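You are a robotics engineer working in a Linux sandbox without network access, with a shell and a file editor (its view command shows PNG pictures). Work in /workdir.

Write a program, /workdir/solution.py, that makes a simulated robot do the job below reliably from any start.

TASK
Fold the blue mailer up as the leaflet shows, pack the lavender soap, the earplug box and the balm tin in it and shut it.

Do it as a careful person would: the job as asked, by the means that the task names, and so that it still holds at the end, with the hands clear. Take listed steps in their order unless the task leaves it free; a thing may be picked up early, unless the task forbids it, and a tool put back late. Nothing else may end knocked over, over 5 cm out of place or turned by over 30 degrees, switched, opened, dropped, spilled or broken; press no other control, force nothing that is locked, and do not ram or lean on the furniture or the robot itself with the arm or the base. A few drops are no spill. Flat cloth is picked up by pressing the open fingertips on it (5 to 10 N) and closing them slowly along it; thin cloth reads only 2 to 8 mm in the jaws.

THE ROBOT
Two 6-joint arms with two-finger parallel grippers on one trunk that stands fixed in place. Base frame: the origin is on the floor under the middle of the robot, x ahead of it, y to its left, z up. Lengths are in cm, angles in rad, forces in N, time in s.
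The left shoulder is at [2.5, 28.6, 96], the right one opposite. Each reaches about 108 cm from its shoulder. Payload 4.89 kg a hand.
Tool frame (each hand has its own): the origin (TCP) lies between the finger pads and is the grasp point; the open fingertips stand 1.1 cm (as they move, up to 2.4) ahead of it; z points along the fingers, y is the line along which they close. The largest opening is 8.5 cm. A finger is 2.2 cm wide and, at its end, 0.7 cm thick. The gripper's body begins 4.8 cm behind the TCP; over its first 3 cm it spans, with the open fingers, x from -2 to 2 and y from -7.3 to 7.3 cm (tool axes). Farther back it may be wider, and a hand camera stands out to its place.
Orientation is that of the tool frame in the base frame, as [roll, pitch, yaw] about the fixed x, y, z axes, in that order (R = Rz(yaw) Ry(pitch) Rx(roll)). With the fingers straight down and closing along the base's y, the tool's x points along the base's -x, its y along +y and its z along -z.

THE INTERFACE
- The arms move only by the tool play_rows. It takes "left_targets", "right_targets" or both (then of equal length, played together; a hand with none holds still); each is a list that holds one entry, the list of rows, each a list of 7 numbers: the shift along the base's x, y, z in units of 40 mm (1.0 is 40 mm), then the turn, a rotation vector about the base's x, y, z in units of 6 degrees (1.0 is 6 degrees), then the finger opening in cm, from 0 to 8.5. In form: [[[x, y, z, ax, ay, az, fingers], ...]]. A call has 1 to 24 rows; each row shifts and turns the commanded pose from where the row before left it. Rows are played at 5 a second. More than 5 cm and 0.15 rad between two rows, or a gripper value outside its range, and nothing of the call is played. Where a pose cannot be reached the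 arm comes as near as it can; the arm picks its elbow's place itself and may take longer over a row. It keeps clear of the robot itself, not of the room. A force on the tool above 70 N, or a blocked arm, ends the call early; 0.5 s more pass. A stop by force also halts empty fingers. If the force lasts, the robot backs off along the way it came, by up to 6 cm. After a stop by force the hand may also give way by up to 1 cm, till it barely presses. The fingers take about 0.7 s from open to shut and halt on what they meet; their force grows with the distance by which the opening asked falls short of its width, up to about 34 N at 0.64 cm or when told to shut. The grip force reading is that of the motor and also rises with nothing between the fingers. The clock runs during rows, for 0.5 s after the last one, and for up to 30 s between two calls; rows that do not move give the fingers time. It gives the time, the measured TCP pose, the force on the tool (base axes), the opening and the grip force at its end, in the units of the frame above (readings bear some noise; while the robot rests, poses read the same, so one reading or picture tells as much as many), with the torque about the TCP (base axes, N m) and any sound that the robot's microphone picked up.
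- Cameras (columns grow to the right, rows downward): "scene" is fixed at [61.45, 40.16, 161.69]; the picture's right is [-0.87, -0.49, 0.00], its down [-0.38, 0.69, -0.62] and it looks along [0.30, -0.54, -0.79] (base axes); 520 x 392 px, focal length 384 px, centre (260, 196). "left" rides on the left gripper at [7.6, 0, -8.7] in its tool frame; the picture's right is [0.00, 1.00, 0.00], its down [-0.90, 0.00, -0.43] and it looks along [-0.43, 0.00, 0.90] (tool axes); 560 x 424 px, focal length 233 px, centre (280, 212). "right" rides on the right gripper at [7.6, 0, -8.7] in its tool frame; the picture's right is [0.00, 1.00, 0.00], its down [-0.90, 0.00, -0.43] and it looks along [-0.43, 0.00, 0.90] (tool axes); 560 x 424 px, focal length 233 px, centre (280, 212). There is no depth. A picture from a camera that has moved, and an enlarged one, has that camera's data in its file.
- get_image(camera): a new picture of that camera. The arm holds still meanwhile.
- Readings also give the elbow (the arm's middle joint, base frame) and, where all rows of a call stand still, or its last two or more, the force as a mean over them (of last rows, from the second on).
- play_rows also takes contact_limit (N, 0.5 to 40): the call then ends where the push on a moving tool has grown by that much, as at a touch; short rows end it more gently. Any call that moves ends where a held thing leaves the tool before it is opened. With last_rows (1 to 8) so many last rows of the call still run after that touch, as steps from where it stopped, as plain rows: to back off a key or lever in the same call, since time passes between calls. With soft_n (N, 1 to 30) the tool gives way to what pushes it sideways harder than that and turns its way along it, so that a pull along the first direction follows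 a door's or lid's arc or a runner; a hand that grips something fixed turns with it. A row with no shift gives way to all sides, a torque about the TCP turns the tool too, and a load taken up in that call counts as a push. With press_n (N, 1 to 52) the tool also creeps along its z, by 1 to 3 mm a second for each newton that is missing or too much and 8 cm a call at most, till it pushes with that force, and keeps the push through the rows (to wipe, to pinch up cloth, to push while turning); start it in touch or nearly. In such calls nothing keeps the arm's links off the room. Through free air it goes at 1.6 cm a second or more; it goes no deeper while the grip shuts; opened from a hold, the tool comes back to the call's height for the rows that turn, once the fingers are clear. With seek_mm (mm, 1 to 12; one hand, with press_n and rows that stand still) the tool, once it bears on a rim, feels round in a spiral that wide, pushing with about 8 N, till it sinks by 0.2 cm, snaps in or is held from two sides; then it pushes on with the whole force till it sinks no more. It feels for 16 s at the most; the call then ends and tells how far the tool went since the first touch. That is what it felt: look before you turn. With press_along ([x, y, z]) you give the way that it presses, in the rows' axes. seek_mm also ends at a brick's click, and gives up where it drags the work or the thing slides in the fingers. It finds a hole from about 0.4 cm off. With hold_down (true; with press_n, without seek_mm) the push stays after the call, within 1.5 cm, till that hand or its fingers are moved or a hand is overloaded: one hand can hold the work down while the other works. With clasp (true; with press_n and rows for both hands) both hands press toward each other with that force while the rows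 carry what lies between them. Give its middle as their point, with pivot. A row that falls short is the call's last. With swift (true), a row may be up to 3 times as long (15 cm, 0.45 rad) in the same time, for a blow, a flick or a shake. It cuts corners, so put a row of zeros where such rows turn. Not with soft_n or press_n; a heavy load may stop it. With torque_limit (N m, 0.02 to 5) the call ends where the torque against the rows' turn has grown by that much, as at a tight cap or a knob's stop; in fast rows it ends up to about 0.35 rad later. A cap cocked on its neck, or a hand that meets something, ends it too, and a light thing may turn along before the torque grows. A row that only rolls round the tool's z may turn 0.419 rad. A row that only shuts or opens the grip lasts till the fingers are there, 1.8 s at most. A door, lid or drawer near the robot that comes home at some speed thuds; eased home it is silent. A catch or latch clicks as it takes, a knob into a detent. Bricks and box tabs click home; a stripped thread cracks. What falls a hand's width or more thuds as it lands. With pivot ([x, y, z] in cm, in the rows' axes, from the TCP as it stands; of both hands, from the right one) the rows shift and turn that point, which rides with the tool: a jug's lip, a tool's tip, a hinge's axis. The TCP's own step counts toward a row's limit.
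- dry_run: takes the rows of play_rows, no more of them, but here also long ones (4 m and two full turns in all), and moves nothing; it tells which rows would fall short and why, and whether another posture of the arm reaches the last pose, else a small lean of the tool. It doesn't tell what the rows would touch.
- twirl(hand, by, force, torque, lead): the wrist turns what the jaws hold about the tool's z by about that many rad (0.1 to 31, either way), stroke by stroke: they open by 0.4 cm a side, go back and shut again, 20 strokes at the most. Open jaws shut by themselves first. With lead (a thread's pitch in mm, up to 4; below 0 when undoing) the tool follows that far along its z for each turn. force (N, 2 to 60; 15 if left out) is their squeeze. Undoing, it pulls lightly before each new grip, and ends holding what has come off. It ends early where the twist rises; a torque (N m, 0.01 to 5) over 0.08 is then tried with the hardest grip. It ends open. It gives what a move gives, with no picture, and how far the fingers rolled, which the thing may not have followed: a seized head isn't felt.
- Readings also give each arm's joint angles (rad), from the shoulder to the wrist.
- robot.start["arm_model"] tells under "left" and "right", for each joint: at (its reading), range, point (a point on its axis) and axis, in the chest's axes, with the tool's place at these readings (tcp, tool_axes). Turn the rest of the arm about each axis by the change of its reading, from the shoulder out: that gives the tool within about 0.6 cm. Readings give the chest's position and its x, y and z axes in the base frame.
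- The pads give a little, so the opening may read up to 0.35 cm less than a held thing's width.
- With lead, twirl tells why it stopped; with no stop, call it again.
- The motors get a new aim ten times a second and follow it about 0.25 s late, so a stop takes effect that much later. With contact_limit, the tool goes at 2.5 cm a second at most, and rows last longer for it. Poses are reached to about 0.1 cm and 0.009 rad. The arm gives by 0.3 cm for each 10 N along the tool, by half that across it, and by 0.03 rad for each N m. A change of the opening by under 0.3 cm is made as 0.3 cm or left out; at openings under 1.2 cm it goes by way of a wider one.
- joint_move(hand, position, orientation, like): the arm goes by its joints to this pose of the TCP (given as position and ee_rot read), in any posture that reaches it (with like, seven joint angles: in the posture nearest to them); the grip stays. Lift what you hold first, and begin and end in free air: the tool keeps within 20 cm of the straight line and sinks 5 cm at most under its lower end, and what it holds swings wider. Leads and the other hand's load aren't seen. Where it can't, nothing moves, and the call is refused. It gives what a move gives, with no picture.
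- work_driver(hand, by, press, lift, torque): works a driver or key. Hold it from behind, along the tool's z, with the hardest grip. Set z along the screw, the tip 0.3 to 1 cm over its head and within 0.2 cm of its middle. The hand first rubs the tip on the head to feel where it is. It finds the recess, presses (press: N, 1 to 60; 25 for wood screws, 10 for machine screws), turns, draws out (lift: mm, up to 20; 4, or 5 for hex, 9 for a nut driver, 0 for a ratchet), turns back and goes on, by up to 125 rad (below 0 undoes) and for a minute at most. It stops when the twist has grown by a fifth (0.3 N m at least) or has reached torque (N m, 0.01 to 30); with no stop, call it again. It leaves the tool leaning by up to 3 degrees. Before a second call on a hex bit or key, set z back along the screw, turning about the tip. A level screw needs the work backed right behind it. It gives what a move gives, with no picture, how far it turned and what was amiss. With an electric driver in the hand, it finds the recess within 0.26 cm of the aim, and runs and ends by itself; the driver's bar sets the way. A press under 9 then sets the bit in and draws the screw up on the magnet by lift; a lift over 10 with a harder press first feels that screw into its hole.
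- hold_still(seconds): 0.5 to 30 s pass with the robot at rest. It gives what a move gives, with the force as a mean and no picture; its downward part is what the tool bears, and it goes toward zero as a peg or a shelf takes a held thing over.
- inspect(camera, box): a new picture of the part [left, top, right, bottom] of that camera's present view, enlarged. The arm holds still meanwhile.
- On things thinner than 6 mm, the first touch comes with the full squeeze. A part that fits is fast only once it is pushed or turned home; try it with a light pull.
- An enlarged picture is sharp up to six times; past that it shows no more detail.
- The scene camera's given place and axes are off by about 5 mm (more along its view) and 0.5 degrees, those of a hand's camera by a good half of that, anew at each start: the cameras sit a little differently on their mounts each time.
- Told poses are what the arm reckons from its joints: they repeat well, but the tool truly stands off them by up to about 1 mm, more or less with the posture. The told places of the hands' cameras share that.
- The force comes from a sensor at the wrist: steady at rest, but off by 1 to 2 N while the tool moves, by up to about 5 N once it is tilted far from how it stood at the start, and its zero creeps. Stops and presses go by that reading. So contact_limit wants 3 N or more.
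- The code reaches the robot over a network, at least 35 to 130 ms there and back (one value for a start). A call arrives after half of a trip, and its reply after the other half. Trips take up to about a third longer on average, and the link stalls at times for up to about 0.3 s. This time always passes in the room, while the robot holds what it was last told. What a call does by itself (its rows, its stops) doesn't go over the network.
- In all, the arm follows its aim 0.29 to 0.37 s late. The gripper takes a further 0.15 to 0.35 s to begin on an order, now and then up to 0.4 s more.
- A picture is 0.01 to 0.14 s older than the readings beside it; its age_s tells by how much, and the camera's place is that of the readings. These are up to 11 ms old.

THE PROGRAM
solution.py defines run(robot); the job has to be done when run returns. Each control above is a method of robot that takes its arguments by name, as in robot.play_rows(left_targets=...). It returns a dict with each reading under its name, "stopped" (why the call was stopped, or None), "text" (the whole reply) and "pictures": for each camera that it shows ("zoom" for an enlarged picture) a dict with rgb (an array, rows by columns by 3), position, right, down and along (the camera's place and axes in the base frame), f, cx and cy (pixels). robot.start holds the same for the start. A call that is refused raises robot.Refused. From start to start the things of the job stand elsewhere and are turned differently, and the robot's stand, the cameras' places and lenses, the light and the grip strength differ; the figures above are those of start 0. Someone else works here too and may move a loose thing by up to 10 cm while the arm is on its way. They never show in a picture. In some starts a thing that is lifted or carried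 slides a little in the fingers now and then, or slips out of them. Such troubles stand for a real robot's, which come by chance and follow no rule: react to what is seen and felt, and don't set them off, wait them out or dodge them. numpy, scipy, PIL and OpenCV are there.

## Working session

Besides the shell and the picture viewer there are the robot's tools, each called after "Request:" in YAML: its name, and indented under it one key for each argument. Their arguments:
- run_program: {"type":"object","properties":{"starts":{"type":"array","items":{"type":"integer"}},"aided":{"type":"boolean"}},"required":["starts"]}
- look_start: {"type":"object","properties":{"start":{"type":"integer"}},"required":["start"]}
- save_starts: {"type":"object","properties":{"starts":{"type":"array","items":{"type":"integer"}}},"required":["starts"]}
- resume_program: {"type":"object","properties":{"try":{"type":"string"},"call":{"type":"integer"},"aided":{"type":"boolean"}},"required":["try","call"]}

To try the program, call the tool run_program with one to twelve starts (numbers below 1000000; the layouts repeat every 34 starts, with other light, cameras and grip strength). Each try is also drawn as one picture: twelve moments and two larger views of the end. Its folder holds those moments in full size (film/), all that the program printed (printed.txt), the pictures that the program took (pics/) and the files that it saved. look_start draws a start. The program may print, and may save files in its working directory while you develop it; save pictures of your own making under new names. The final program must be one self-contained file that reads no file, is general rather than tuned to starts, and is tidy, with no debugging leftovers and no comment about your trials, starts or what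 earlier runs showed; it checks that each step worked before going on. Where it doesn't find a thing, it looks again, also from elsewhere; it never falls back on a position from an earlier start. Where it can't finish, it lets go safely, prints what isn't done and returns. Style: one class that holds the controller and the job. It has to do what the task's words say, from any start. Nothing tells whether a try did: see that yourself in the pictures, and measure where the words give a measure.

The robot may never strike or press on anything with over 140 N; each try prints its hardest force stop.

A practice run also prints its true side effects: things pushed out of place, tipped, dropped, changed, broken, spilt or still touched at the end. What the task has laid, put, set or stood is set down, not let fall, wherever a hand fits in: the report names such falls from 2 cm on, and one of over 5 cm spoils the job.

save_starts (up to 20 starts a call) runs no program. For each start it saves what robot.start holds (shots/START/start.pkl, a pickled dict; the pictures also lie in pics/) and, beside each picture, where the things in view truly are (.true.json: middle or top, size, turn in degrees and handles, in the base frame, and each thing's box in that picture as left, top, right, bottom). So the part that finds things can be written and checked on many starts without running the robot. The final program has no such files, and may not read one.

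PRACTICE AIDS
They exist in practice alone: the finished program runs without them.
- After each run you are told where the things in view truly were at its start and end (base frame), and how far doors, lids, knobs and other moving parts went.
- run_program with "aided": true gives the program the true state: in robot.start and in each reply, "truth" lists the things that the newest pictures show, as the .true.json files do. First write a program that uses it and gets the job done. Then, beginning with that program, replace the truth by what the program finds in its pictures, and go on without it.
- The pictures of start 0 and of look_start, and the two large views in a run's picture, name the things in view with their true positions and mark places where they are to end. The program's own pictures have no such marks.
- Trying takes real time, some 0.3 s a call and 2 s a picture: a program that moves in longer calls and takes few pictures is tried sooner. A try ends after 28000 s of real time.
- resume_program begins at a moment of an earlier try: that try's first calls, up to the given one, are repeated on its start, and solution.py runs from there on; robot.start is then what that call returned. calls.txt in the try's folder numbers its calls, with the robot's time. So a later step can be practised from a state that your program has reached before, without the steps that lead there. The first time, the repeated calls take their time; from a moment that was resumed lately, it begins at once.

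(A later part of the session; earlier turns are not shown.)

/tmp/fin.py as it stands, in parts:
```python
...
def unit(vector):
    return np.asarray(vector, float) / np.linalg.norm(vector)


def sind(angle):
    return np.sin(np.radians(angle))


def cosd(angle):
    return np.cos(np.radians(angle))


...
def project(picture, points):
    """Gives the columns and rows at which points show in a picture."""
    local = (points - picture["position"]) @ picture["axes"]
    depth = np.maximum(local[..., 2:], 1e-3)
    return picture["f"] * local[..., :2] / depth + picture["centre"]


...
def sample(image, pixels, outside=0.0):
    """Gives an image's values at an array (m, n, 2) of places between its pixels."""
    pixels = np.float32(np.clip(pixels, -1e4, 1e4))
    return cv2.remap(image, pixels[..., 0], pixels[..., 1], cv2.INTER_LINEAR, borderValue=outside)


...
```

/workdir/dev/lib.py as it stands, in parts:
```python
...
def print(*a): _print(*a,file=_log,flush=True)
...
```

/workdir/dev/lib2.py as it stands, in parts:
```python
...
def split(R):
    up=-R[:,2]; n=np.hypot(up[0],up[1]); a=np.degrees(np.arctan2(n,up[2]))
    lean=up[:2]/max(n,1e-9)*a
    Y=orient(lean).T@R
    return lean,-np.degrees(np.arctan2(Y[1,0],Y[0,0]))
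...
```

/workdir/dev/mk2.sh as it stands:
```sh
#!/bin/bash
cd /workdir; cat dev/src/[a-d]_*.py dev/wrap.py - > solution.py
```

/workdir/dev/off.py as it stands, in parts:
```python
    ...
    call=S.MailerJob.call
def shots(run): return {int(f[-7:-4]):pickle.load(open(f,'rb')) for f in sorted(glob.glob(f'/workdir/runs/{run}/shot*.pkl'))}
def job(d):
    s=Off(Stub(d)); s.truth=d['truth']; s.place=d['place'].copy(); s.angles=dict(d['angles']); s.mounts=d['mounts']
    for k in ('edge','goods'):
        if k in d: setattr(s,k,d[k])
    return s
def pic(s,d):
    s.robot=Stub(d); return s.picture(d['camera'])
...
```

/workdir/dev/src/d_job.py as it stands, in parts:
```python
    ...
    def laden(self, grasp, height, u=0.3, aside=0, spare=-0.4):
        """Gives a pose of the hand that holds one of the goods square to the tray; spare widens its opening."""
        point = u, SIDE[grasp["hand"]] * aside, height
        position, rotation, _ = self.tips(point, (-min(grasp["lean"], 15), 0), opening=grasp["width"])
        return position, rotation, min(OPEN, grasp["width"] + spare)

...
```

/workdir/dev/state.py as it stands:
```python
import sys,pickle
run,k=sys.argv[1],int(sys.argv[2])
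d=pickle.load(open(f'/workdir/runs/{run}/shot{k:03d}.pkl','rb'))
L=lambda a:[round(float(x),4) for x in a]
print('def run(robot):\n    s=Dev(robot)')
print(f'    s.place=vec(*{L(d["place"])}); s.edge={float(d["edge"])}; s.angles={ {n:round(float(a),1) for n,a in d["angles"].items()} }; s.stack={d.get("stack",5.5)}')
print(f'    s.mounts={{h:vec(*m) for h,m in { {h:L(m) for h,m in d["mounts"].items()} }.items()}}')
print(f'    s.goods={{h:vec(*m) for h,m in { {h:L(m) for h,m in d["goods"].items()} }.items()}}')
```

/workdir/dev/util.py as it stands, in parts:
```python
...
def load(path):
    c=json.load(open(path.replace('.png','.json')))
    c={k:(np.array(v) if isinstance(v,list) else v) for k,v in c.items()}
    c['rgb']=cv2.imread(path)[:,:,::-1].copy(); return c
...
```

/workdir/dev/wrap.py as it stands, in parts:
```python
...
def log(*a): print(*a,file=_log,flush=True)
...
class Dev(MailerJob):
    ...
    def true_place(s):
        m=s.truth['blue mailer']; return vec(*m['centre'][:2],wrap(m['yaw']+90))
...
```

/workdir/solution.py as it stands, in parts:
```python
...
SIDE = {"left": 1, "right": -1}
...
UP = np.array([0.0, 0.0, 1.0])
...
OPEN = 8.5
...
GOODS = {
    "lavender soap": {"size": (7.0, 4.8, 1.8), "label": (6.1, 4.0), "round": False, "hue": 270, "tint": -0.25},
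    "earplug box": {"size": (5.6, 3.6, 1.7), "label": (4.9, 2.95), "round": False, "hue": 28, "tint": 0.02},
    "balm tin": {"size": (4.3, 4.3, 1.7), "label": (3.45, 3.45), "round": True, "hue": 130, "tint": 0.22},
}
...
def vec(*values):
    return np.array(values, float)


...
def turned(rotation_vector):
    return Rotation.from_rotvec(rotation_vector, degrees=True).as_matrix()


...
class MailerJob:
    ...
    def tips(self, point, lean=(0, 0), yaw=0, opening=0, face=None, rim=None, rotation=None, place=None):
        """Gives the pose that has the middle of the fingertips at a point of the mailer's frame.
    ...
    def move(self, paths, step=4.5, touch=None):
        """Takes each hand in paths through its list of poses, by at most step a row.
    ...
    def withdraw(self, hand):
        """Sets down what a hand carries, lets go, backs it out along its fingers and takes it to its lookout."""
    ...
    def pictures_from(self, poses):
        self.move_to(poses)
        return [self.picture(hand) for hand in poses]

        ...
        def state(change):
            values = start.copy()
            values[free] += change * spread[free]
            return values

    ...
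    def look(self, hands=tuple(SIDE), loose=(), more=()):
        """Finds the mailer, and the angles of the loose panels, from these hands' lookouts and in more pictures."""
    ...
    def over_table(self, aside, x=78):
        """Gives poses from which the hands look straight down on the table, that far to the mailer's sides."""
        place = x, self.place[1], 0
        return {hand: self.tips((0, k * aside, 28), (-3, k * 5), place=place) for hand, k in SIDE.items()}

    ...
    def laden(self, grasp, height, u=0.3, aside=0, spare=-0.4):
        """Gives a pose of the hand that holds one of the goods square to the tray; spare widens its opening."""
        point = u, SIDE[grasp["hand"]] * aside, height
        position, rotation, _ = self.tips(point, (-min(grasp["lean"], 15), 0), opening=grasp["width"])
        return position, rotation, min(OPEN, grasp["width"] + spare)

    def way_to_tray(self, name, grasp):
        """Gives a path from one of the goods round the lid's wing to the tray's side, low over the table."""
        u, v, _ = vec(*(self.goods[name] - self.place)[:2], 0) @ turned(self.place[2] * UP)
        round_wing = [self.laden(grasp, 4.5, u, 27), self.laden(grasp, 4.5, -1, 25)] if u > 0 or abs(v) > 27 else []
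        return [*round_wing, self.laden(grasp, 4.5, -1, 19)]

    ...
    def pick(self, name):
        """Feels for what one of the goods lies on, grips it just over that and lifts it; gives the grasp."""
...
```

```bash
cd /workdir; for r in 052_start232 052_start236 052_start373 054_start418 054_start421 054_start431 054_start433; do echo "== $r: $(grep -v '^The' runs/$r/printed.txt | tr '\n' ' ')"; python3 - $r <<'EOF'
import sys
L=[l.split() for l in open(f'/workdir/runs/{sys.argv[1]}/calls.txt') if l[0].isdigit()]
L=[(int(l[0]),float(l[1]),l[3]) for l in L]
out=[]
for a,b in zip(L,L[1:]):
    out.append((b[0],b[1]-a[1],b[2]))
# print the packing part: after the last hold-free stretch with many images
s=' '.join((f'{n}:' if n%10==0 else '')+('P' if k=='get_image' else 'H' if k=='hold_still' else f'{d:.1f}') for n,d,k in out if 135<n<275)
print(s)
EOF
done
```

```text
== 052_start232: Couldn't pack the lavender soap: the lavender soap has slipped out. 
1.7 1.8 2.1 2.3 140:1.0 1.5 1.1 2.1 1.4 1.3 1.3 3.7 P P 150:3.2 1.8 P 1.4 P 1.2 2.4 0.9 2.3 1.1 160:4.2 0.9 2.1 1.5 4.6 0.9 P P 4.0 P 170:3.8 3.9 P P 1.6 P P 4.0 P P 180:4.2 1.8 P 1.4 P 1.6 3.9 P 3.9 1.8 190:P 1.1 3.9 P 3.9 1.2 P 1.4 P 1.2 200:2.8 0.9 2.1 1.2 1.3 0.9 P 3.0 4.0 2.1 210:2.1 1.7 1.1 P 3.8 1.0 P P 3.2 1.6 220:P 1.4 P 1.2 2.4 0.9 2.5 1.2 4.5 0.9 230:P 3.0 3.3 2.0 2.1 1.7 1.8 P 3.7 1.0 240:P P 4.2 1.8 P 1.4 P 1.1 2.5 0.9 250:2.1 1.1 2.8 0.9 P 3.0 2.5 2.2 1.9 1.5 260:1.2 P 3.7 1.0 P P 5.0 P 1.3 2.3 270:1.0 2.7 2.3 3.2 H
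== 052_start236: Couldn't pack the earplug box: the earplug box has slipped out. 
3.8 P P 5.7 140:1.3 P 1.4 P 2.1 2.7 0.9 2.4 1.1 4.1 150:1.0 P 3.0 3.9 2.3 2.1 1.7 1.2 P 3.8 160:0.9 P P 5.6 1.6 P 1.4 P 1.2 2.5 170:0.9 2.2 1.1 2.3 1.6 5.6 1.2 0.9 P P 180:4.0 P 3.8 3.8 P P 3.8 P P 5.6 190:1.6 P 1.4 P 1.2 2.4 0.9 2.2 1.1 3.8 200:0.9 P 3.0 3.3 2.2 2.1 1.8 1.7 P 3.8 210:1.0 P P 5.1 1.7 P 1.3 P 1.2 2.4 220:1.0 2.1 1.1 3.6 0.9 P 3.1 2.5 2.2 2.1 230:1.7 1.8 P 4.6 1.0 P P 5.2 P 1.4 240:1.7 1.0 2.7 2.6 3.1 H 2.5 2.3 3.7 1.2 250:3.5 H 3.8 3.3 P 5.3 4.3 H 2.9 1.9 260:1.3 P 3.6 P 5.2 P 1.6 2.3 0.9 1.8 270:2.3 3.8 4.4 H 3.6
== 052_start373: Couldn't pack the earplug box: the earplug box has slipped out. 
1.7 2.0 2.3 0.8 140:2.0 1.1 2.2 1.3 1.2 1.3 3.6 P P 4.5 150:1.1 P 1.3 P 1.1 2.2 1.1 2.1 1.1 4.2 160:0.9 P 3.1 3.8 2.0 2.1 2.5 2.5 P 3.7 170:0.9 P P 3.0 1.4 P 1.3 P 1.1 2.3 180:0.8 2.2 1.1 3.4 1.4 2.1 1.4 4.5 0.8 P 190:P 4.0 P 3.6 3.8 P P 3.7 P P 200:4.2 1.4 P 1.3 P 1.3 2.4 0.8 2.3 1.0 210:2.3 0.8 P 2.8 3.3 2.0 2.1 1.6 1.7 P 220:3.7 0.9 P P 4.1 1.7 P 2.2 P 1.1 230:2.3 0.9 2.4 1.1 3.2 1.0 P 2.8 2.5 2.0 240:2.1 1.4 1.1 P 3.8 0.9 P P 5.0 P 250:1.3 2.0 0.9 2.6 2.5 3.2 H 2.4 2.1 3.7 260:1.0 3.7 H 2.9 3.2 P 4.5 4.3 H 2.7 270:1.6 1.3 P 3.5 P
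== 054_start418: Couldn't pack the balm tin: the balm tin has slipped out. 
5.6 4.7 2.7 2.0 140:1.9 2.5 1.8 1.7 2.7 2.0 1.7 1.0 2.7 1.1 150:1.7 1.2 1.3 1.3 3.6 P P 4.2 1.6 P 160:2.1 P 1.1 2.4 0.8 2.5 1.1 2.0 0.9 P 170:2.8 3.9 1.5 2.0 1.7 1.6 P 3.7 0.9 P 180:P 4.2 1.4 P 1.5 P 1.1 2.3 0.8 2.3 190:1.1 2.0 0.9 P 2.9 3.2 1.9 2.5 1.7 1.6 200:P 3.7 0.9 P P 4.7 1.1 P 1.3 P 210:1.1 2.4 0.9 2.4 1.1 3.2 1.5 2.0 1.5 4.5 220:0.8 P P 4.0 P 3.7 3.7 P P 3.7 230:P P 4.1 1.4 P 1.3 P 1.1 2.9 0.8 240:2.1 1.1 1.8 0.9 P 2.9 2.5 2.0 2.0 1.6 250:1.2 P 3.7 0.9 P P 4.9 P 1.3 2.3 260:0.8 2.9 2.2 3.2 H 2.2 2.1 3.9 1.0 3.5 270:H 2.8 3.5 P 4.4
== 054_start421: Couldn't pack the lavender soap: the lavender soap has slipped out. Couldn't pack the balm tin: the balm tin can't be got at. Couldn't pack the balm tin: the balm tin can't be got at. Couldn't pack the balm tin: the balm tin can't be got at. Not done: pack the balm tin, crease the flap, crease the left wing, crease the right wing, shut the lid. 
2.1 1.6 1.0 2.7 140:1.1 2.4 1.3 1.3 1.2 3.7 P P 3.0 1.0 150:P 2.2 P 1.2 2.4 0.8 2.5 1.0 3.7 0.8 160:P 1.8 1.7 2.0 1.5 4.2 0.8 P P 3.9 170:P 3.7 3.7 P P 1.6 P P 3.8 P 180:P 5.8 1.0 1.1 P 1.3 P 1.1 2.8 0.8 190:2.3 1.0 3.3 0.8 P 2.8 3.9 1.9 2.1 1.6 200:1.1 P 4.7 1.7 P P 3.0 1.0 P 1.3 210:P 1.1 2.4 0.9 2.0 1.1 4.2 0.9 P 2.9 220:3.3 1.5 1.9 1.6 1.7 P 3.7 0.9 P P 230:4.1 1.1 P 1.3 P 1.6 3.9 P 4.0 P 240:P 1.8 P P 3.8 P P 4.1 1.2 P 250:1.3 P 1.5 4.0 P 3.9 P P 1.5 P 260:P 3.8 P P 3.9 1.2 P 1.3 P 1.5 270:3.8 P 3.8 P P
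== 054_start431: Couldn't fold the left ears: the back wall isn't drawn upright. Couldn't pack the balm tin: the balm tin has slipped out. Couldn't pack the balm tin: the balm tin isn't seen. Couldn't pack the balm tin: the balm tin isn't seen. Not done: pack the balm tin, crease the flap, crease the left wing, crease the right wing, shut the lid. 
2.0 2.1 1.8 4.9 140:1.2 P 5.2 4.8 3.0 4.0 P 4.7 3.2 1.8 150:5.7 5.3 2.8 2.2 1.9 2.6 2.2 1.8 2.6 2.2 160:1.8 0.9 2.9 1.1 1.8 1.4 1.4 0.9 1.5 4.6 170:P P 5.4 1.1 P 1.4 P 1.2 2.5 1.0 180:3.3 1.2 2.0 0.9 P 3.0 3.9 2.2 2.2 1.8 190:1.2 P 3.8 1.0 P P 4.4 1.6 P 1.5 200:P 1.2 2.4 1.0 2.2 1.2 1.9 1.0 P 3.0 210:3.4 2.1 2.0 1.8 1.8 P 3.9 1.0 P P 220:4.2 1.2 P 1.4 P 1.2 2.4 1.0 2.2 1.1 230:2.8 1.0 P 2.0 1.9 2.2 1.6 4.2 0.9 P 240:P 4.2 P 3.8 3.8 P P 1.6 P P 250:2.0 P P 1.7 P P 1.9 P P 1.8 260:1.6 4.1 1.8 1.5 4.0 1.0 P P 4.1 P 270:3.8 3.9 P P 1.7
== 054_start433: 
1.7 1.8 2.1 2.4 140:0.9 3.8 1.1 1.7 1.4 1.4 1.3 3.8 P P 150:4.5 1.2 P 1.6 P 1.2 2.4 0.9 2.4 1.1 160:3.4 0.9 P 2.9 4.0 2.1 2.2 1.8 1.8 P 170:3.9 1.0 P P 4.5 1.6 P 1.3 P 1.2 180:2.3 0.9 2.2 1.2 3.5 0.9 P 2.9 3.4 2.0 190:2.2 1.7 1.9 P 3.8 1.0 P P 4.2 1.8 200:P 1.4 P 1.2 2.5 0.9 2.6 1.1 3.0 0.9 210:P 2.9 2.6 2.3 2.2 1.6 1.2 P 3.8 1.1 220:P P 5.0 P 1.3 2.4 0.9 2.8 2.3 3.2 230:H 2.4 2.3 3.8 1.1 3.6 H 3.0 3.4 P 240:4.4 4.4 H 2.8 1.7 2.3 P 4.5 P 5.1 250:P 1.4 2.3 1.0 1.7 2.6 2.9 4.4 H 2.8 260:1.7 2.3 P 4.5 P 3.3 2.3 3.8 P P 270:5.9 1.2 P 1.6 2.2
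```

```bash
cd /workdir; python3 - <<'EOF'
import cv2,numpy as np
a=cv2.imread('runs/054_start421/pics/192_right.png')[20:150,200:360]
b=cv2.imread('runs/054_start431/pics/273_left.png')[20:150,200:360]
c=cv2.imread('runs/054_start421/pics/203_left.png')[70:200,200:360]
cv2.imwrite('view/a.png',np.hstack([cv2.resize(x,None,fx=3.4,fy=3.4,interpolation=cv2.INTER_CUBIC) for x in(a,b,c)]))
EOF
```

```text
(no output)
```

View /workdir/view/a.png

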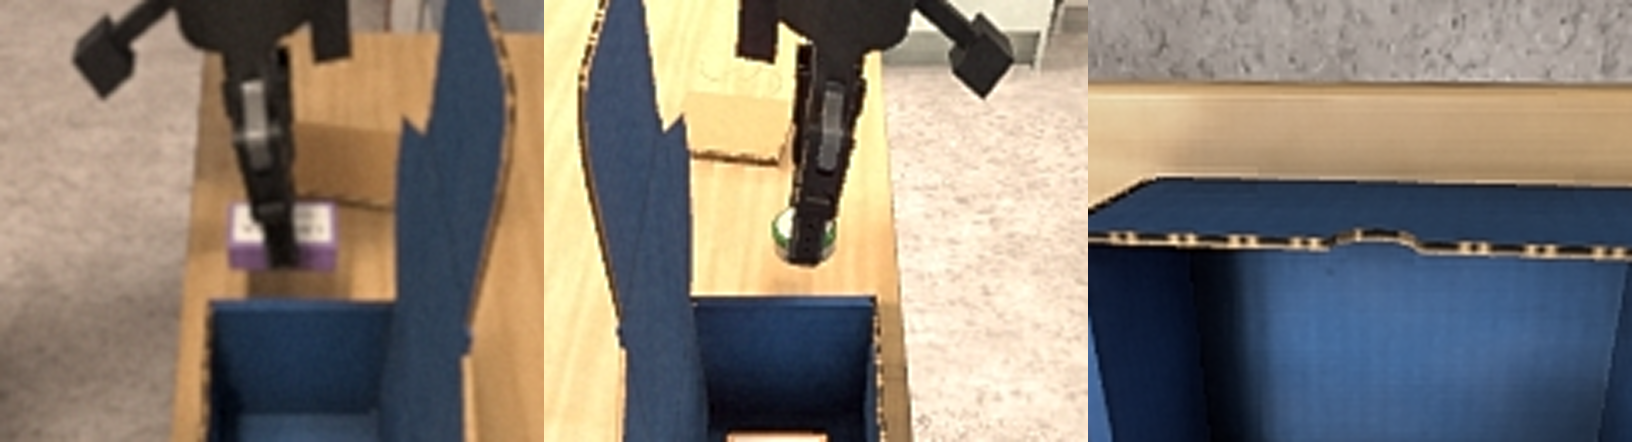

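```bash
cd /workdir; cp -r dev/src dev/src_054; for r in 053_start232 053_start236 053_start363 049_start222 049_start226 049_start230; do echo $r; grep '^==' runs/$r/log.txt | sed -n 8,9p; ls runs/$r/shot*.pkl | sed 's/.*shot//; s/.pkl//' | tr '\n' ' '; echo; done; cat dev/p.sh dev/sum.sh; sed -n 1,12p runs/053_start232/calls.txt
```

```text
053_start232
== pack ('lavender soap',) #138
== pack ('earplug box',) #178
001 002 003 005 006 008 009 011 012 014 015 022 023 025 026 033 034 036 037 049 050 052 053 063 064 066 089 099 104 119 125 130 153 154 157 159 167 174 177 178 181 183 191 198 201 202 205 207 215 222 225 226 227 
053_start236
== pack ('lavender soap',) #122
== pack ('earplug box',) #163
001 002 003 005 006 008 009 011 012 014 015 022 023 025 026 038 039 041 042 052 053 055 078 088 093 108 113 138 139 142 144 152 159 162 163 166 168 176 183 186 187 190 192 200 207 210 211 212 
053_start363
== pack ('lavender soap',) #134
== pack ('earplug box',) #174
001 002 003 005 006 008 009 011 012 014 015 022 023 025 026 033 034 036 037 049 050 052 053 063 064 066 089 099 104 120 125 149 150 153 155 163 170 173 174 177 179 187 194 197 198 201 203 211 218 221 222 223 
049_start222
== pack ('lavender soap',) #120
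== pack ('earplug box',) #160
001 002 003 005 006 008 009 011 012 014 015 022 023 025 026 038 039 041 042 052 053 055 078 088 093 107 112 135 136 139 141 149 156 159 160 163 165 173 180 183 184 187 189 197 204 207 208 210 226 233 235 237 249 251 255 256 259 271 281 284 285 286 
049_start226
== pack ('lavender soap',) #120
== pack ('earplug box',) #160
001 002 003 005 006 008 009 011 012 014 015 022 023 025 026 038 039 041 042 052 053 055 078 088 093 107 112 135 136 139 141 149 156 159 160 163 165 173 180 183 184 187 189 197 204 207 208 210 226 233 235 237 249 251 255 256 259 271 281 284 285 286 
049_start230
== pack ('lavender soap',) #132
== pack ('earplug box',) #173
001 002 003 005 006 008 009 011 012 014 015 022 023 025 026 033 034 036 037 049 050 052 053 063 064 066 089 099 104 119 124 148 149 152 154 162 169 172 173 176 178 186 193 196 197 200 202 210 217 220 221 223 239 246 248 250 262 264 268 269 272 284 294 297 298 299 
#!/bin/bash
d=$(ls -d /workdir/runs/* | sort -t/ -k4 -n | tail -1); cat $(find $d -name log.txt)
#!/bin/bash
# sum.sh RUN
for d in /workdir/runs/$1_*; do echo "--- $(basename $d): $(grep -v '^$' $d/printed.txt | tr '\n' ' ' | cut -c1-400)"; grep -h "TROUBLE\|END" $d/log.txt | cut -c1-220; done
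1 0.1 s get_image
2 0.1 s get_image
3 0.2 s get_image
4 3.8 s play_rows
5 3.9 s get_image
6 3.9 s get_image
7 7.3 s play_rows
8 7.3 s get_image
9 7.4 s get_image
10 11.2 s play_rows
11 11.3 s get_image
12 11.6 s get_image
```

```bash
cd /workdir; cat > dev/drop.py <<'EOF'
class Drop(Dev):
    at={}
    def tell(s,tag):
        for n in GOODS:
            t=s.truth[n]; u,v,_=vec(*(vec(*t['centre'])-s.true_place())[:2],0)@turned(s.true_place()[2]*UP)
            log(tag,n,'u %.1f v %.1f z %.1f..%.1f'%(u,v,*(vec(*t['foot_top_z'])-74)),'yaw',t['yaw'],'tilt',t['tilt'],t['size'])
    def one(s,name,v0):
        grasp=s.pick(name); hand,laden=grasp['hand'],partial(s.laden,grasp)
        s.move({hand:s.way_to_tray(name,grasp)},3); del s.goods[name]
        path=[laden(11,-1.5,v0+5.6),laden(11,-1.3,v0+2.8),laden(11,-1.2,v0)]+[laden(11,-1,v0-2.8*i,1.0) for i in(1,2,3)]
        s.move({hand:[laden(11,-1.5,19)]+path},3)
        s.move({hand:[laden(16,-1,v0-8.4,1.0)]})
        s.pictures_from({hand: s.tips((-2, SIDE[hand], 19), (-6, 8 * SIDE[hand]), opening=OPEN)})
        s.look()
        for aside,x in((33,78),(24,66),(24,78)): s.pictures_from(s.over_table(aside,x))
        s.look()
    def drops(s,vs):
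        for n,v in zip(GOODS,vs):
            try: s.one(n,v)
            except RuntimeError as e: log('ERR',e); [s.withdraw(h) for h in SIDE]
        s.tell('at')
EOF
cat > dev/d.sh <<'EOF'
#!/bin/bash
# d.sh RUN SHOT "python statement"
cd /workdir; (cat dev/drop.py; python3 dev/state.py $1 $2 | sed 's/s=Dev/s=Drop/'; echo "    $3") | dev/mk2.sh
EOF
chmod +x dev/d.sh; dev/d.sh 053_start232 154 "s.look(); s.drops((12,11,10))"; tail -8 solution.py | cut -c1-200
```

```text
            except RuntimeError as e: log('ERR',e); [s.withdraw(h) for h in SIDE]
        s.tell('at')
def run(robot):
    s=Drop(robot)
    s.place=vec(*[64.8806, -4.0, 0.0]); s.edge=56.880598086517736; s.angles={'base': 0.0, 'front wall': 88.0, 'back wall': 88.0, 'lid': 2.9, 'flap': 0.0, 'left front ear': 90.0, 'left back ear': 90.0,
    s.mounts={h:vec(*m) for h,m in {'left': [0.4422, 0.2564, -0.5479, 0.3294, -0.0813, 0.1413], 'right': [0.0971, 0.1471, 0.5456, 0.0819, 0.1459, -0.0116]}.items()}
    s.goods={h:vec(*m) for h,m in {'lavender soap': [74.2457, 30.2244, 72.3994], 'earplug box': [82.6481, 27.5183, 72.2176], 'balm tin': [80.5797, -36.1006, -1.3386]}.items()}
    s.look(); s.drops((12,11,10))
```

Request:
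resume_program:
  try: "053_start232"
  call: 154
  aided: true

```text
start 232: the program ran to its end; ended at 470 s after 93 calls; force stops 0; side effects: none; picture: runs/055_start232/film.png
truly, at the start (base frame, cm): blue mailer middle [75.6, -5.3, 74.1], turned -118.0 degrees; lavender soap middle [74.4, 30.2, 75.8], turned -108.0 degrees; blue mailer inside top [76.0, -5.5, 74.3], turned -118.0 degrees; earplug box middle [82.7, 27.5, 75.7], turned -108.0 degrees; balm tin middle [80.6, -36.1, 75.7], turned -40.0 degrees; blue mailer right inner wall middle [66.1, -23.4, 74.1], turned to 0.0 degrees (shut 90.0, open 0.0); blue mailer right wall top middle [68.0, -19.8, 74.1], turned to 0.0 degrees (shut 90.0, open 0.0); small cork mat middle [80.6, -36.1, 74.4], turned 50.0 degrees; blue mailer right outer wall middle [70.0, -16.1, 74.1], turned to -0.0 degrees (shut 90.0, open 0.0); blue mailer right back ear middle [78.7, -18.5, 74.1], turned to -0.0 degrees (shut 90.0, open 0.0); blue mailer right lid wing middle [86.7, -22.4, 74.1], turned to 0.0 degrees (shut 90.0, open 0.0); blue mailer right front ear middle [63.0, -10.3, 74.1], turned to -0.0 degrees (shut 90.0, open 0.0); blue mailer back wall middle [83.6, -9.5, 74.1], turned to -0.0 degrees (shut 90.0, open 0.0); blue mailer left front ear middle [72.6, 7.9, 74.1], turned to -0.0 degrees (shut 90.0, open 0.0); long cork mat middle [78.4, 28.9, 74.4], turned -18.0 degrees; blue mailer lid middle [91.5, -13.6, 74.1], turned to -0.0 degrees (shut 90.0, open 0.0)
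truly, at the end (base frame, cm): blue mailer middle [64.7, -4.3, 74.1], turned -90.0 degrees; lavender soap middle [62.8, 8.9, 74.9], turned -161.0 degrees; blue mailer inside top [65.1, -4.3, 74.3], turned -90.0 degrees; earplug box middle [63.6, 3.9, 82.8], turned -180.0 degrees; balm tin middle [63.9, -17.8, 74.8], turned 8.0 degrees; blue mailer right lid wing middle [70.0, -14.3, 86.7], turned to 0.0 degrees (shut 90.0, open 0.0); blue mailer left lid wing middle [69.9, 5.8, 86.7], turned to 0.0 degrees (shut 90.0, open 0.0); blue mailer right wall top middle [64.8, -12.3, 81.8], turned to 93.0 degrees (shut 90.0, open 0.0); blue mailer left wall top middle [64.7, 3.7, 81.8], turned to 91.1 degrees (shut 90.0, open 0.0); blue mailer right outer wall middle [64.8, -12.6, 78.0], turned to 89.7 degrees (shut 90.0, open 0.0); blue mailer tuck flap middle [69.9, -4.2, 95.3], turned to 1.0 degrees (shut 90.0, open 0.0); blue mailer left outer wall middle [64.7, 4.1, 78.0], turned to 89.7 degrees (shut 90.0, open 0.0); blue mailer right front ear middle [61.9, -12.3, 77.9], turned to 89.8 degrees (shut 90.0, open 0.0); blue mailer right inner wall middle [64.8, -11.9, 78.1], turned to 86.4 degrees (shut 90.0, open 0.0); blue mailer left front ear middle [61.8, 3.7, 77.9], turned to 90.0 degrees (shut 90.0, open 0.0); blue mailer left inner wall middle [64.7, 3.4, 78.1], turned to 88.3 degrees (shut 90.0, open 0.0)
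truly, parts that move: blue mailer right inner wall turns from 90 (shut) to 0 (open) degrees: 0 at the start, 0 to 99.9 on the way, 86.4 at the end; blue mailer right wall top turns from 90 (shut) to 0 (open) degrees: 0 at the start, 0 to 99.3 on the way, 93 at the end; blue mailer right outer wall turns from 90 (shut) to 0 (open) degrees: -0 at the start, -0 to 90.3 on the way, 89.7 at the end; blue mailer right back ear turns from 90 (shut) to 0 (open) degrees: -0 at the start, -2 to 161.7 on the way, 89.6 at the end; blue mailer right lid wing turns from 90 (shut) to 0 (open) degrees: 0 at the start, 0 to 0 on the way, 0 at the end; blue mailer right front ear turns from 90 (shut) to 0 (open) degrees: -0 at the start, -0 to 172 on the way, 89.8 at the end; blue mailer back wall turns from 90 (shut) to 0 (open) degrees: -0 at the start, -0.8 to 135.5 on the way, 89.5 at the end; blue mailer left front ear turns from 90 (shut) to 0 (open) degrees: -0 at the start, -0 to 165.8 on the way, 90 at the end
```

```bash
cd /workdir; dev/p.sh | grep -v 'share\|look'
```

```text
#6 t=360 lavender soap seen [74.36 30.23 72.36] |  | d -0.0 -0.1 0 | L -0 0 1 w7.25 R 0 1 1 w0.00
#8 t=361 lavender soap seen [74.35 30.29 72.36] |  | d -0.0 -0.1 0 | L 0 0 0 w7.25 R 0 1 1 w0.00
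   #10 stopped in row 9 (left hand): touch; the commanded pose now lies on the row's line, as far along as the tool got 
#10 t=365 ground 1.07 |  | d -0.0 -0.1 0 | L -0 0 2 w7.25 R 0 0 1 w0.00
#12 t=368 gripped |  | d -0.0 -0.1 0 | L -0 -0 0 w4.80 R -0 1 1 w0.00
#36 t=398 earplug box seen [82.68 27.47 72.25] |  | d 0.0 -0.0 1 | L -0 0 0 w6.05 R 0 1 1 w0.00
#38 t=399 earplug box seen [82.72 27.54 72.06] |  | d 0.0 -0.0 1 | L -0 0 0 w6.05 R 0 1 1 w0.00
   #40 stopped in row 9 (left hand): touch; the commanded pose now lies on the row's line, as far along as the tool got 
#40 t=403 ground 1.09 |  | d 0.0 -0.0 1 | L 0 -0 1 w6.05 R 0 1 1 w0.00
#42 t=406 gripped |  | d 0.0 -0.0 1 | L -0 0 0 w3.53 R 0 1 1 w0.00
#66 t=437 balm tin seen [ 80.61 -36.13 -89.9 ] |  | d 0.0 -0.1 1 | L -1 0 -1 w0.00 R -0 -0 -0 w6.72
#68 t=438 balm tin seen [ 80.64 -36.13 -89.88] |  | d 0.0 -0.1 1 | L -2 0 -1 w0.00 R -1 0 -0 w6.72
   #70 stopped in row 9 (right hand): touch; the commanded pose now lies on the row's line, as far along as the tool got 
#70 t=442 ground 1.10 |  | d 0.0 -0.1 1 | L -2 0 -1 w0.00 R -1 -1 1 w6.72
#72 t=445 gripped |  | d 0.0 -0.1 1 | L -1 0 -1 w0.00 R -1 -0 -1 w4.32
at lavender soap u -1.9 v 13.2 z 0.0..1.8 yaw -161.0 tilt 180 [7.0, 4.8, 1.8]
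at earplug box u -1.1 v 8.2 z 8.0..9.7 yaw -180.0 tilt 1 [5.6, 3.6, 1.7]
at balm tin u -0.8 v -13.5 z 0.0..1.7 yaw 8.0 tilt 180 [4.3, 4.2, 1.7]
```

```bash
cd /workdir; cat > dev/crop.py <<'EOF'
"""crop.py RUN NAME FIRST LAST [COLS]: crops round an item's true place in the shots"""
import sys,pickle,glob,cv2,numpy as np
run,name,a,b=sys.argv[1],sys.argv[2],int(sys.argv[3]),int(sys.argv[4])
D={int(f[-7:-4]):pickle.load(open(f,'rb')) for f in sorted(glob.glob(f'/workdir/runs/{run}/shot*.pkl'))}
T=D[max(D)]['truth']; name=[n for n in T if name in n][0]; c=np.array(T[name]['centre']); out=[]
for k,d in D.items():
    if not a<=k<=b: continue
    p=d['shot']; l=(c-p['position'])@np.c_[p['right'],p['down'],p['along']]; x,y=p['f']*l[:2]/l[2]+(p['cx'],p['cy'])
    if not(l[2]>0 and 10<x<550 and 10<y<410): continue
    t=cv2.resize(cv2.getRectSubPix(np.ascontiguousarray(p['rgb'][:,:,::-1]),(90,90),(x,y)),None,fx=2.4,fy=2.4,interpolation=cv2.INTER_CUBIC)
    cv2.putText(t,f'{k}{d["camera"][0]}',(3,15),0,0.5,(0,0,255),2); out.append(t)
out=out[:7]; out+=[0*out[0]]*(7-len(out)); cv2.imwrite('/workdir/view/'+(sys.argv[5] if len(sys.argv)>5 else 'a')+'.png',np.hstack(out))
EOF
python3 dev/crop.py 055_start232 soap 16 33 c1; python3 dev/crop.py 055_start232 earplug 46 63 c2;  python3 dev/crop.py 055_start232 tin 76 93 c3; python3 -c "
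import cv2,numpy as np
cv2.imwrite('view/a.png',np.vstack([cv2.imread(f'view/c{i}.png') for i in(1,2,3)]))"
```

```text
(no output)
```

View /workdir/view/a.png

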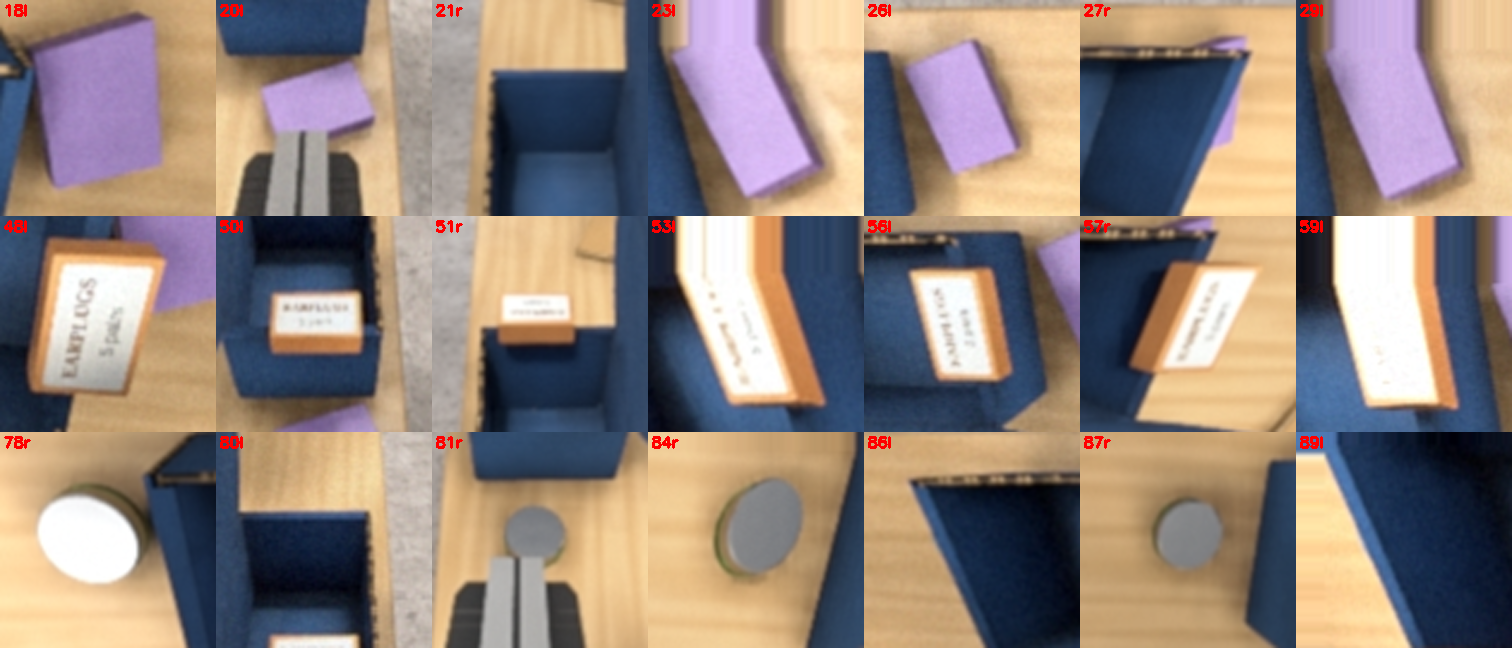

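```bash
cd /workdir; cat > dev/g1.py <<'EOF'
import sys; sys.path.insert(0,'/workdir/dev')
from off import *
import collections
from PIL import Image, ImageDraw
runs=[r for r in sorted(os.listdir('/workdir/runs')) if r[:3] in('037','041','042','045','049','050','053','055')]
pts=collections.defaultdict(list)
def chroma(rgb):
    r,g,b=cv2.split(cv2.GaussianBlur(rgb,(0,0),0.7)+6); return np.dstack([np.log(r/g),np.log(b/g)])
for run in runs:
    D=shots(run)
    for k,d in D.items():
        if d['camera']=='scene' or k<5 or 'earplug box' not in d['truth'] : continue
        if k>13 and d['shot']['along'][2]>-0.6: continue
        s=job(d); P=pic(s,d); C=chroma(P['rgb']); T=d['truth']
        g=np.dstack(np.broadcast_arrays(np.arange(63,100,1.)[:,None],np.arange(-60,40,1.)[None],74.))
        px=project(P,g); ok=(sample(P['card'],px)<-0.9)
        if ok.sum()<100: continue
        W=sample(C,px)[ok]; ref=np.median(W,axis=0); pts['ref'].append(ref)
        def add(tag,q):
            px=project(P,np.array(q)[None]); ok=sample(P['card'],px)[0]<-0.9
            if ok.all(): pts[tag].append(np.median(sample(C,px)[0],axis=0)-ref)
        for n in GOODS:
            if n not in T or T[n]['centre'][2]>76 or T[n].get('tilt',0)>5 or (k>13 and n not in d.get('goods',{})): continue
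            c=vec(*T[n]['centre']); R=turned(T[n]['yaw']*UP); L,Wd,H=GOODS[n]['size']
            if np.linalg.norm(c-P['position'])>50: continue
            if n!='balm tin':
                for ax,h,o in((0,L/2,Wd/2),(1,Wd/2,L/2)):
                    for sg in(1,-1):
                        nrm=R[:,ax]*sg; e=unit(P['position']-c)
                        if nrm@e>0.45: add(n+' side',[c+nrm*h+R[:,1-ax]*o*t for t in(-.5,0,.5)])
            add(n+' label',[c+UP*H/2+R@vec(a*L*.28,b*Wd*.28,0) for a in(-1,1) for b in(-1,1)])
            for a in range(0,360,60):
                q=c+vec(cosd(a),sind(a),0)*(max(L,Wd)/2+2.2)-UP*0.9
                if all(np.linalg.norm((q-vec(*T[m]['centre']))[:2])>5.4 for m in GOODS if m!=n and m in T): add('around',[q])
        idx=np.random.default_rng(k).choice(len(W),6); pts['table']+=list(W[idx]-ref)
im=Image.new('RGB',(900,900),'white'); dr=ImageDraw.Draw(im)
col={'table':(190,190,190),'around':(120,90,40),'earplug box side':(255,100,0),'lavender soap side':(160,0,200),'earplug box label':(0,150,255),'lavender soap label':(0,0,255),'balm tin label':(0,160,0)}
for t,c in col.items():
    for a,b in pts[t]: dr.ellipse([450+a*450-1,450-b*450-1,450+a*450+1,450-b*450+1],fill=c)
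    print(t,len(pts[t]),np.percentile(pts[t],[2,10,50,90,98],axis=0).T.round(2).tolist())
print('ref',np.percentile(pts['ref'],[2,10,50,90,98],axis=0).T.round(2).tolist())
for v in np.arange(-1,1,.2): dr.text((450+v*450,885),'%.1f'%v,fill=0); dr.text((2,450-v*450),'%.1f'%v,fill=0)
im.save('/workdir/view/a.png')
EOF
time python3 dev/g1.py
```

```text
table 12588 [[-0.16, -0.06, -0.0, 0.06, 0.14], [-0.1, -0.05, 0.0, 0.07, 0.31]]
around 4383 [[-0.08, 0.01, 0.05, 0.11, 0.18], [-0.14, -0.11, -0.06, 0.0, 0.22]]
earplug box side 324 [[0.23, 0.25, 0.29, 0.36, 0.43], [-0.35, -0.31, -0.26, -0.2, -0.11]]
lavender soap side 173 [[0.04, 0.06, 0.12, 0.22, 0.28], [0.44, 0.48, 0.56, 0.62, 0.65]]
earplug box label 288 [[-0.21, -0.19, -0.16, -0.1, -0.08], [0.21, 0.23, 0.27, 0.32, 0.34]]
lavender soap label 195 [[-0.22, -0.19, -0.16, -0.1, -0.08], [0.24, 0.26, 0.29, 0.33, 0.35]]
balm tin label 101 [[-0.3, -0.29, -0.24, -0.19, -0.16], [0.08, 0.14, 0.22, 0.25, 0.27]]
ref [[0.06, 0.1, 0.17, 0.21, 0.24], [-0.38, -0.35, -0.3, -0.25, -0.23]]
real	0m16.102s
user	0m14.821s
sys	0m1.380s
```

View /workdir/view/a.png

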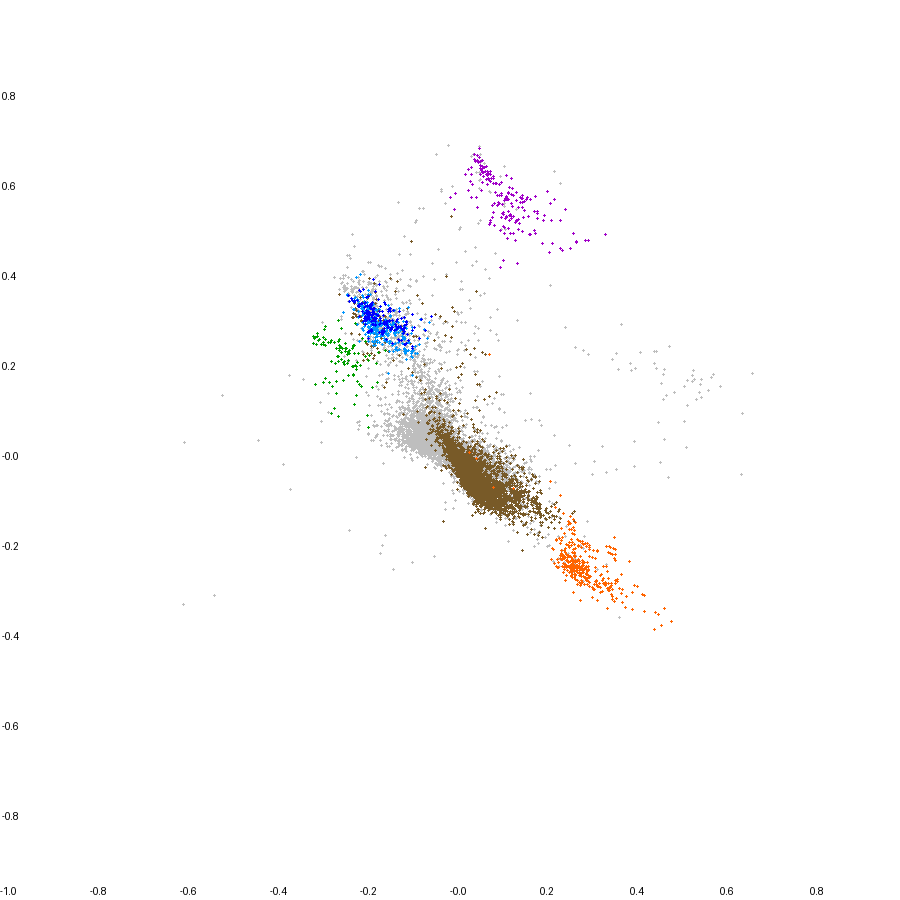

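```bash
cd /workdir; cat > dev/g2.py <<'EOF'
import sys; sys.path.insert(0,'/workdir/dev')
from off import *
import collections
from PIL import Image, ImageDraw
runs=[r for r in sorted(os.listdir('/workdir/runs')) if r[:3] in('041','042','045','049','050','053','055')]
pts=collections.defaultdict(list)
def chroma(rgb):
    r,g,b=cv2.split(cv2.GaussianBlur(rgb,(0,0),0.7)+6); return np.dstack([np.log(r/g),np.log(b/g)])
for run in runs:
    D=shots(run); ks=list(D)
    for i,(k,d) in enumerate(D.items()):
        if d['camera']=='scene' or k<100 or d['shot']['along'][2]>-0.6 or d['shot']['position'][2]>105: continue
        s=job(d); P=pic(s,d); C=chroma(P['rgb']); T=d['truth']
        g=np.dstack(np.broadcast_arrays(np.arange(63,100,1.)[:,None],np.arange(-60,40,1.)[None],74.))
        px=project(P,g); ok=(sample(P['card'],px)<-0.9)
        if ok.sum()<100: continue
        ref=np.median(sample(C,px)[ok],axis=0)
        tray=np.linalg.norm(P['position'][:2]-s.place[:2]-(-10,0))<6
        inside=[n for n in GOODS if n in T and np.linalg.norm(vec(*T[n]['centre'][:2])-s.place[:2])<3]
        names=inside[-1:] if tray else [n for n in GOODS if n in T and np.linalg.norm(vec(*T[n]['centre'])-P['position'])<30 and n not in inside]
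        for n in names:
            c=vec(*T[n]['centre']); q=project(P,(c+UP*.85)[None])[0]; r=int(2.4*P['f']/np.linalg.norm(c-P['position'])*(1 if n=='balm tin' else 1.3))
            x,y=np.int32(q)
            if x<r or y<r or x+r>560 or y+r>424: continue
            W=(C[y-r:y+r,x-r:x+r]-ref).reshape(-1,2); pts[n,bool(tray)]+=list(W[np.random.default_rng(k).choice(len(W),150)])
im=Image.new('RGB',(1500,1000),'white'); dr=ImageDraw.Draw(im)
for (n,tray),p in pts.items():
    ox,oy=500*list(GOODS).index(n)+300,500*tray+340
    for v in np.arange(-1,1.01,.2):
        dr.line([ox+v*280,oy-330,ox+v*280,oy+150] if -1.01<v<.61 else [0,0,0,0],fill=(225,225,225)); dr.line([ox-290,oy-v*280,ox+190,oy-v*280] if v>-.5 else [0,0,0,0],fill=(225,225,225))
        if v<.61: dr.text((ox+v*280-8,oy+145),'%.1f'%v,fill=0)
        if v>-.5: dr.text((ox-298,oy-v*280),'%.1f'%v,fill=0)
    for a,b in p[:9000]: dr.point([ox+a*280,oy-b*280],fill=(0,0,0))
    dr.text((ox-200,oy-330),f'{n} tray={tray}',fill=(255,0,0))
im.save('/workdir/view/a.png')
EOF
time python3 dev/g2.py; python3 - <<'EOF'
import cv2,glob,numpy as np
fs=[f'/workdir/shots/{n}/pics/000_scene.png' for n in range(34)]
import os
fs=[f if os.path.exists(f) else glob.glob(os.path.dirname(f)+'/*scene.png')[0] for f in fs]
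t=[cv2.resize(cv2.imread(f),(208,157),interpolation=cv2.INTER_AREA) for f in fs]+[np.zeros((157,208,3),np.uint8)]
cv2.imwrite('/workdir/view/b.png',np.vstack([np.hstack(t[i:i+7]) for i in range(0,35,7)]))
EOF
```

```text
real	0m3.929s
user	0m3.084s
sys	0m0.722s
```

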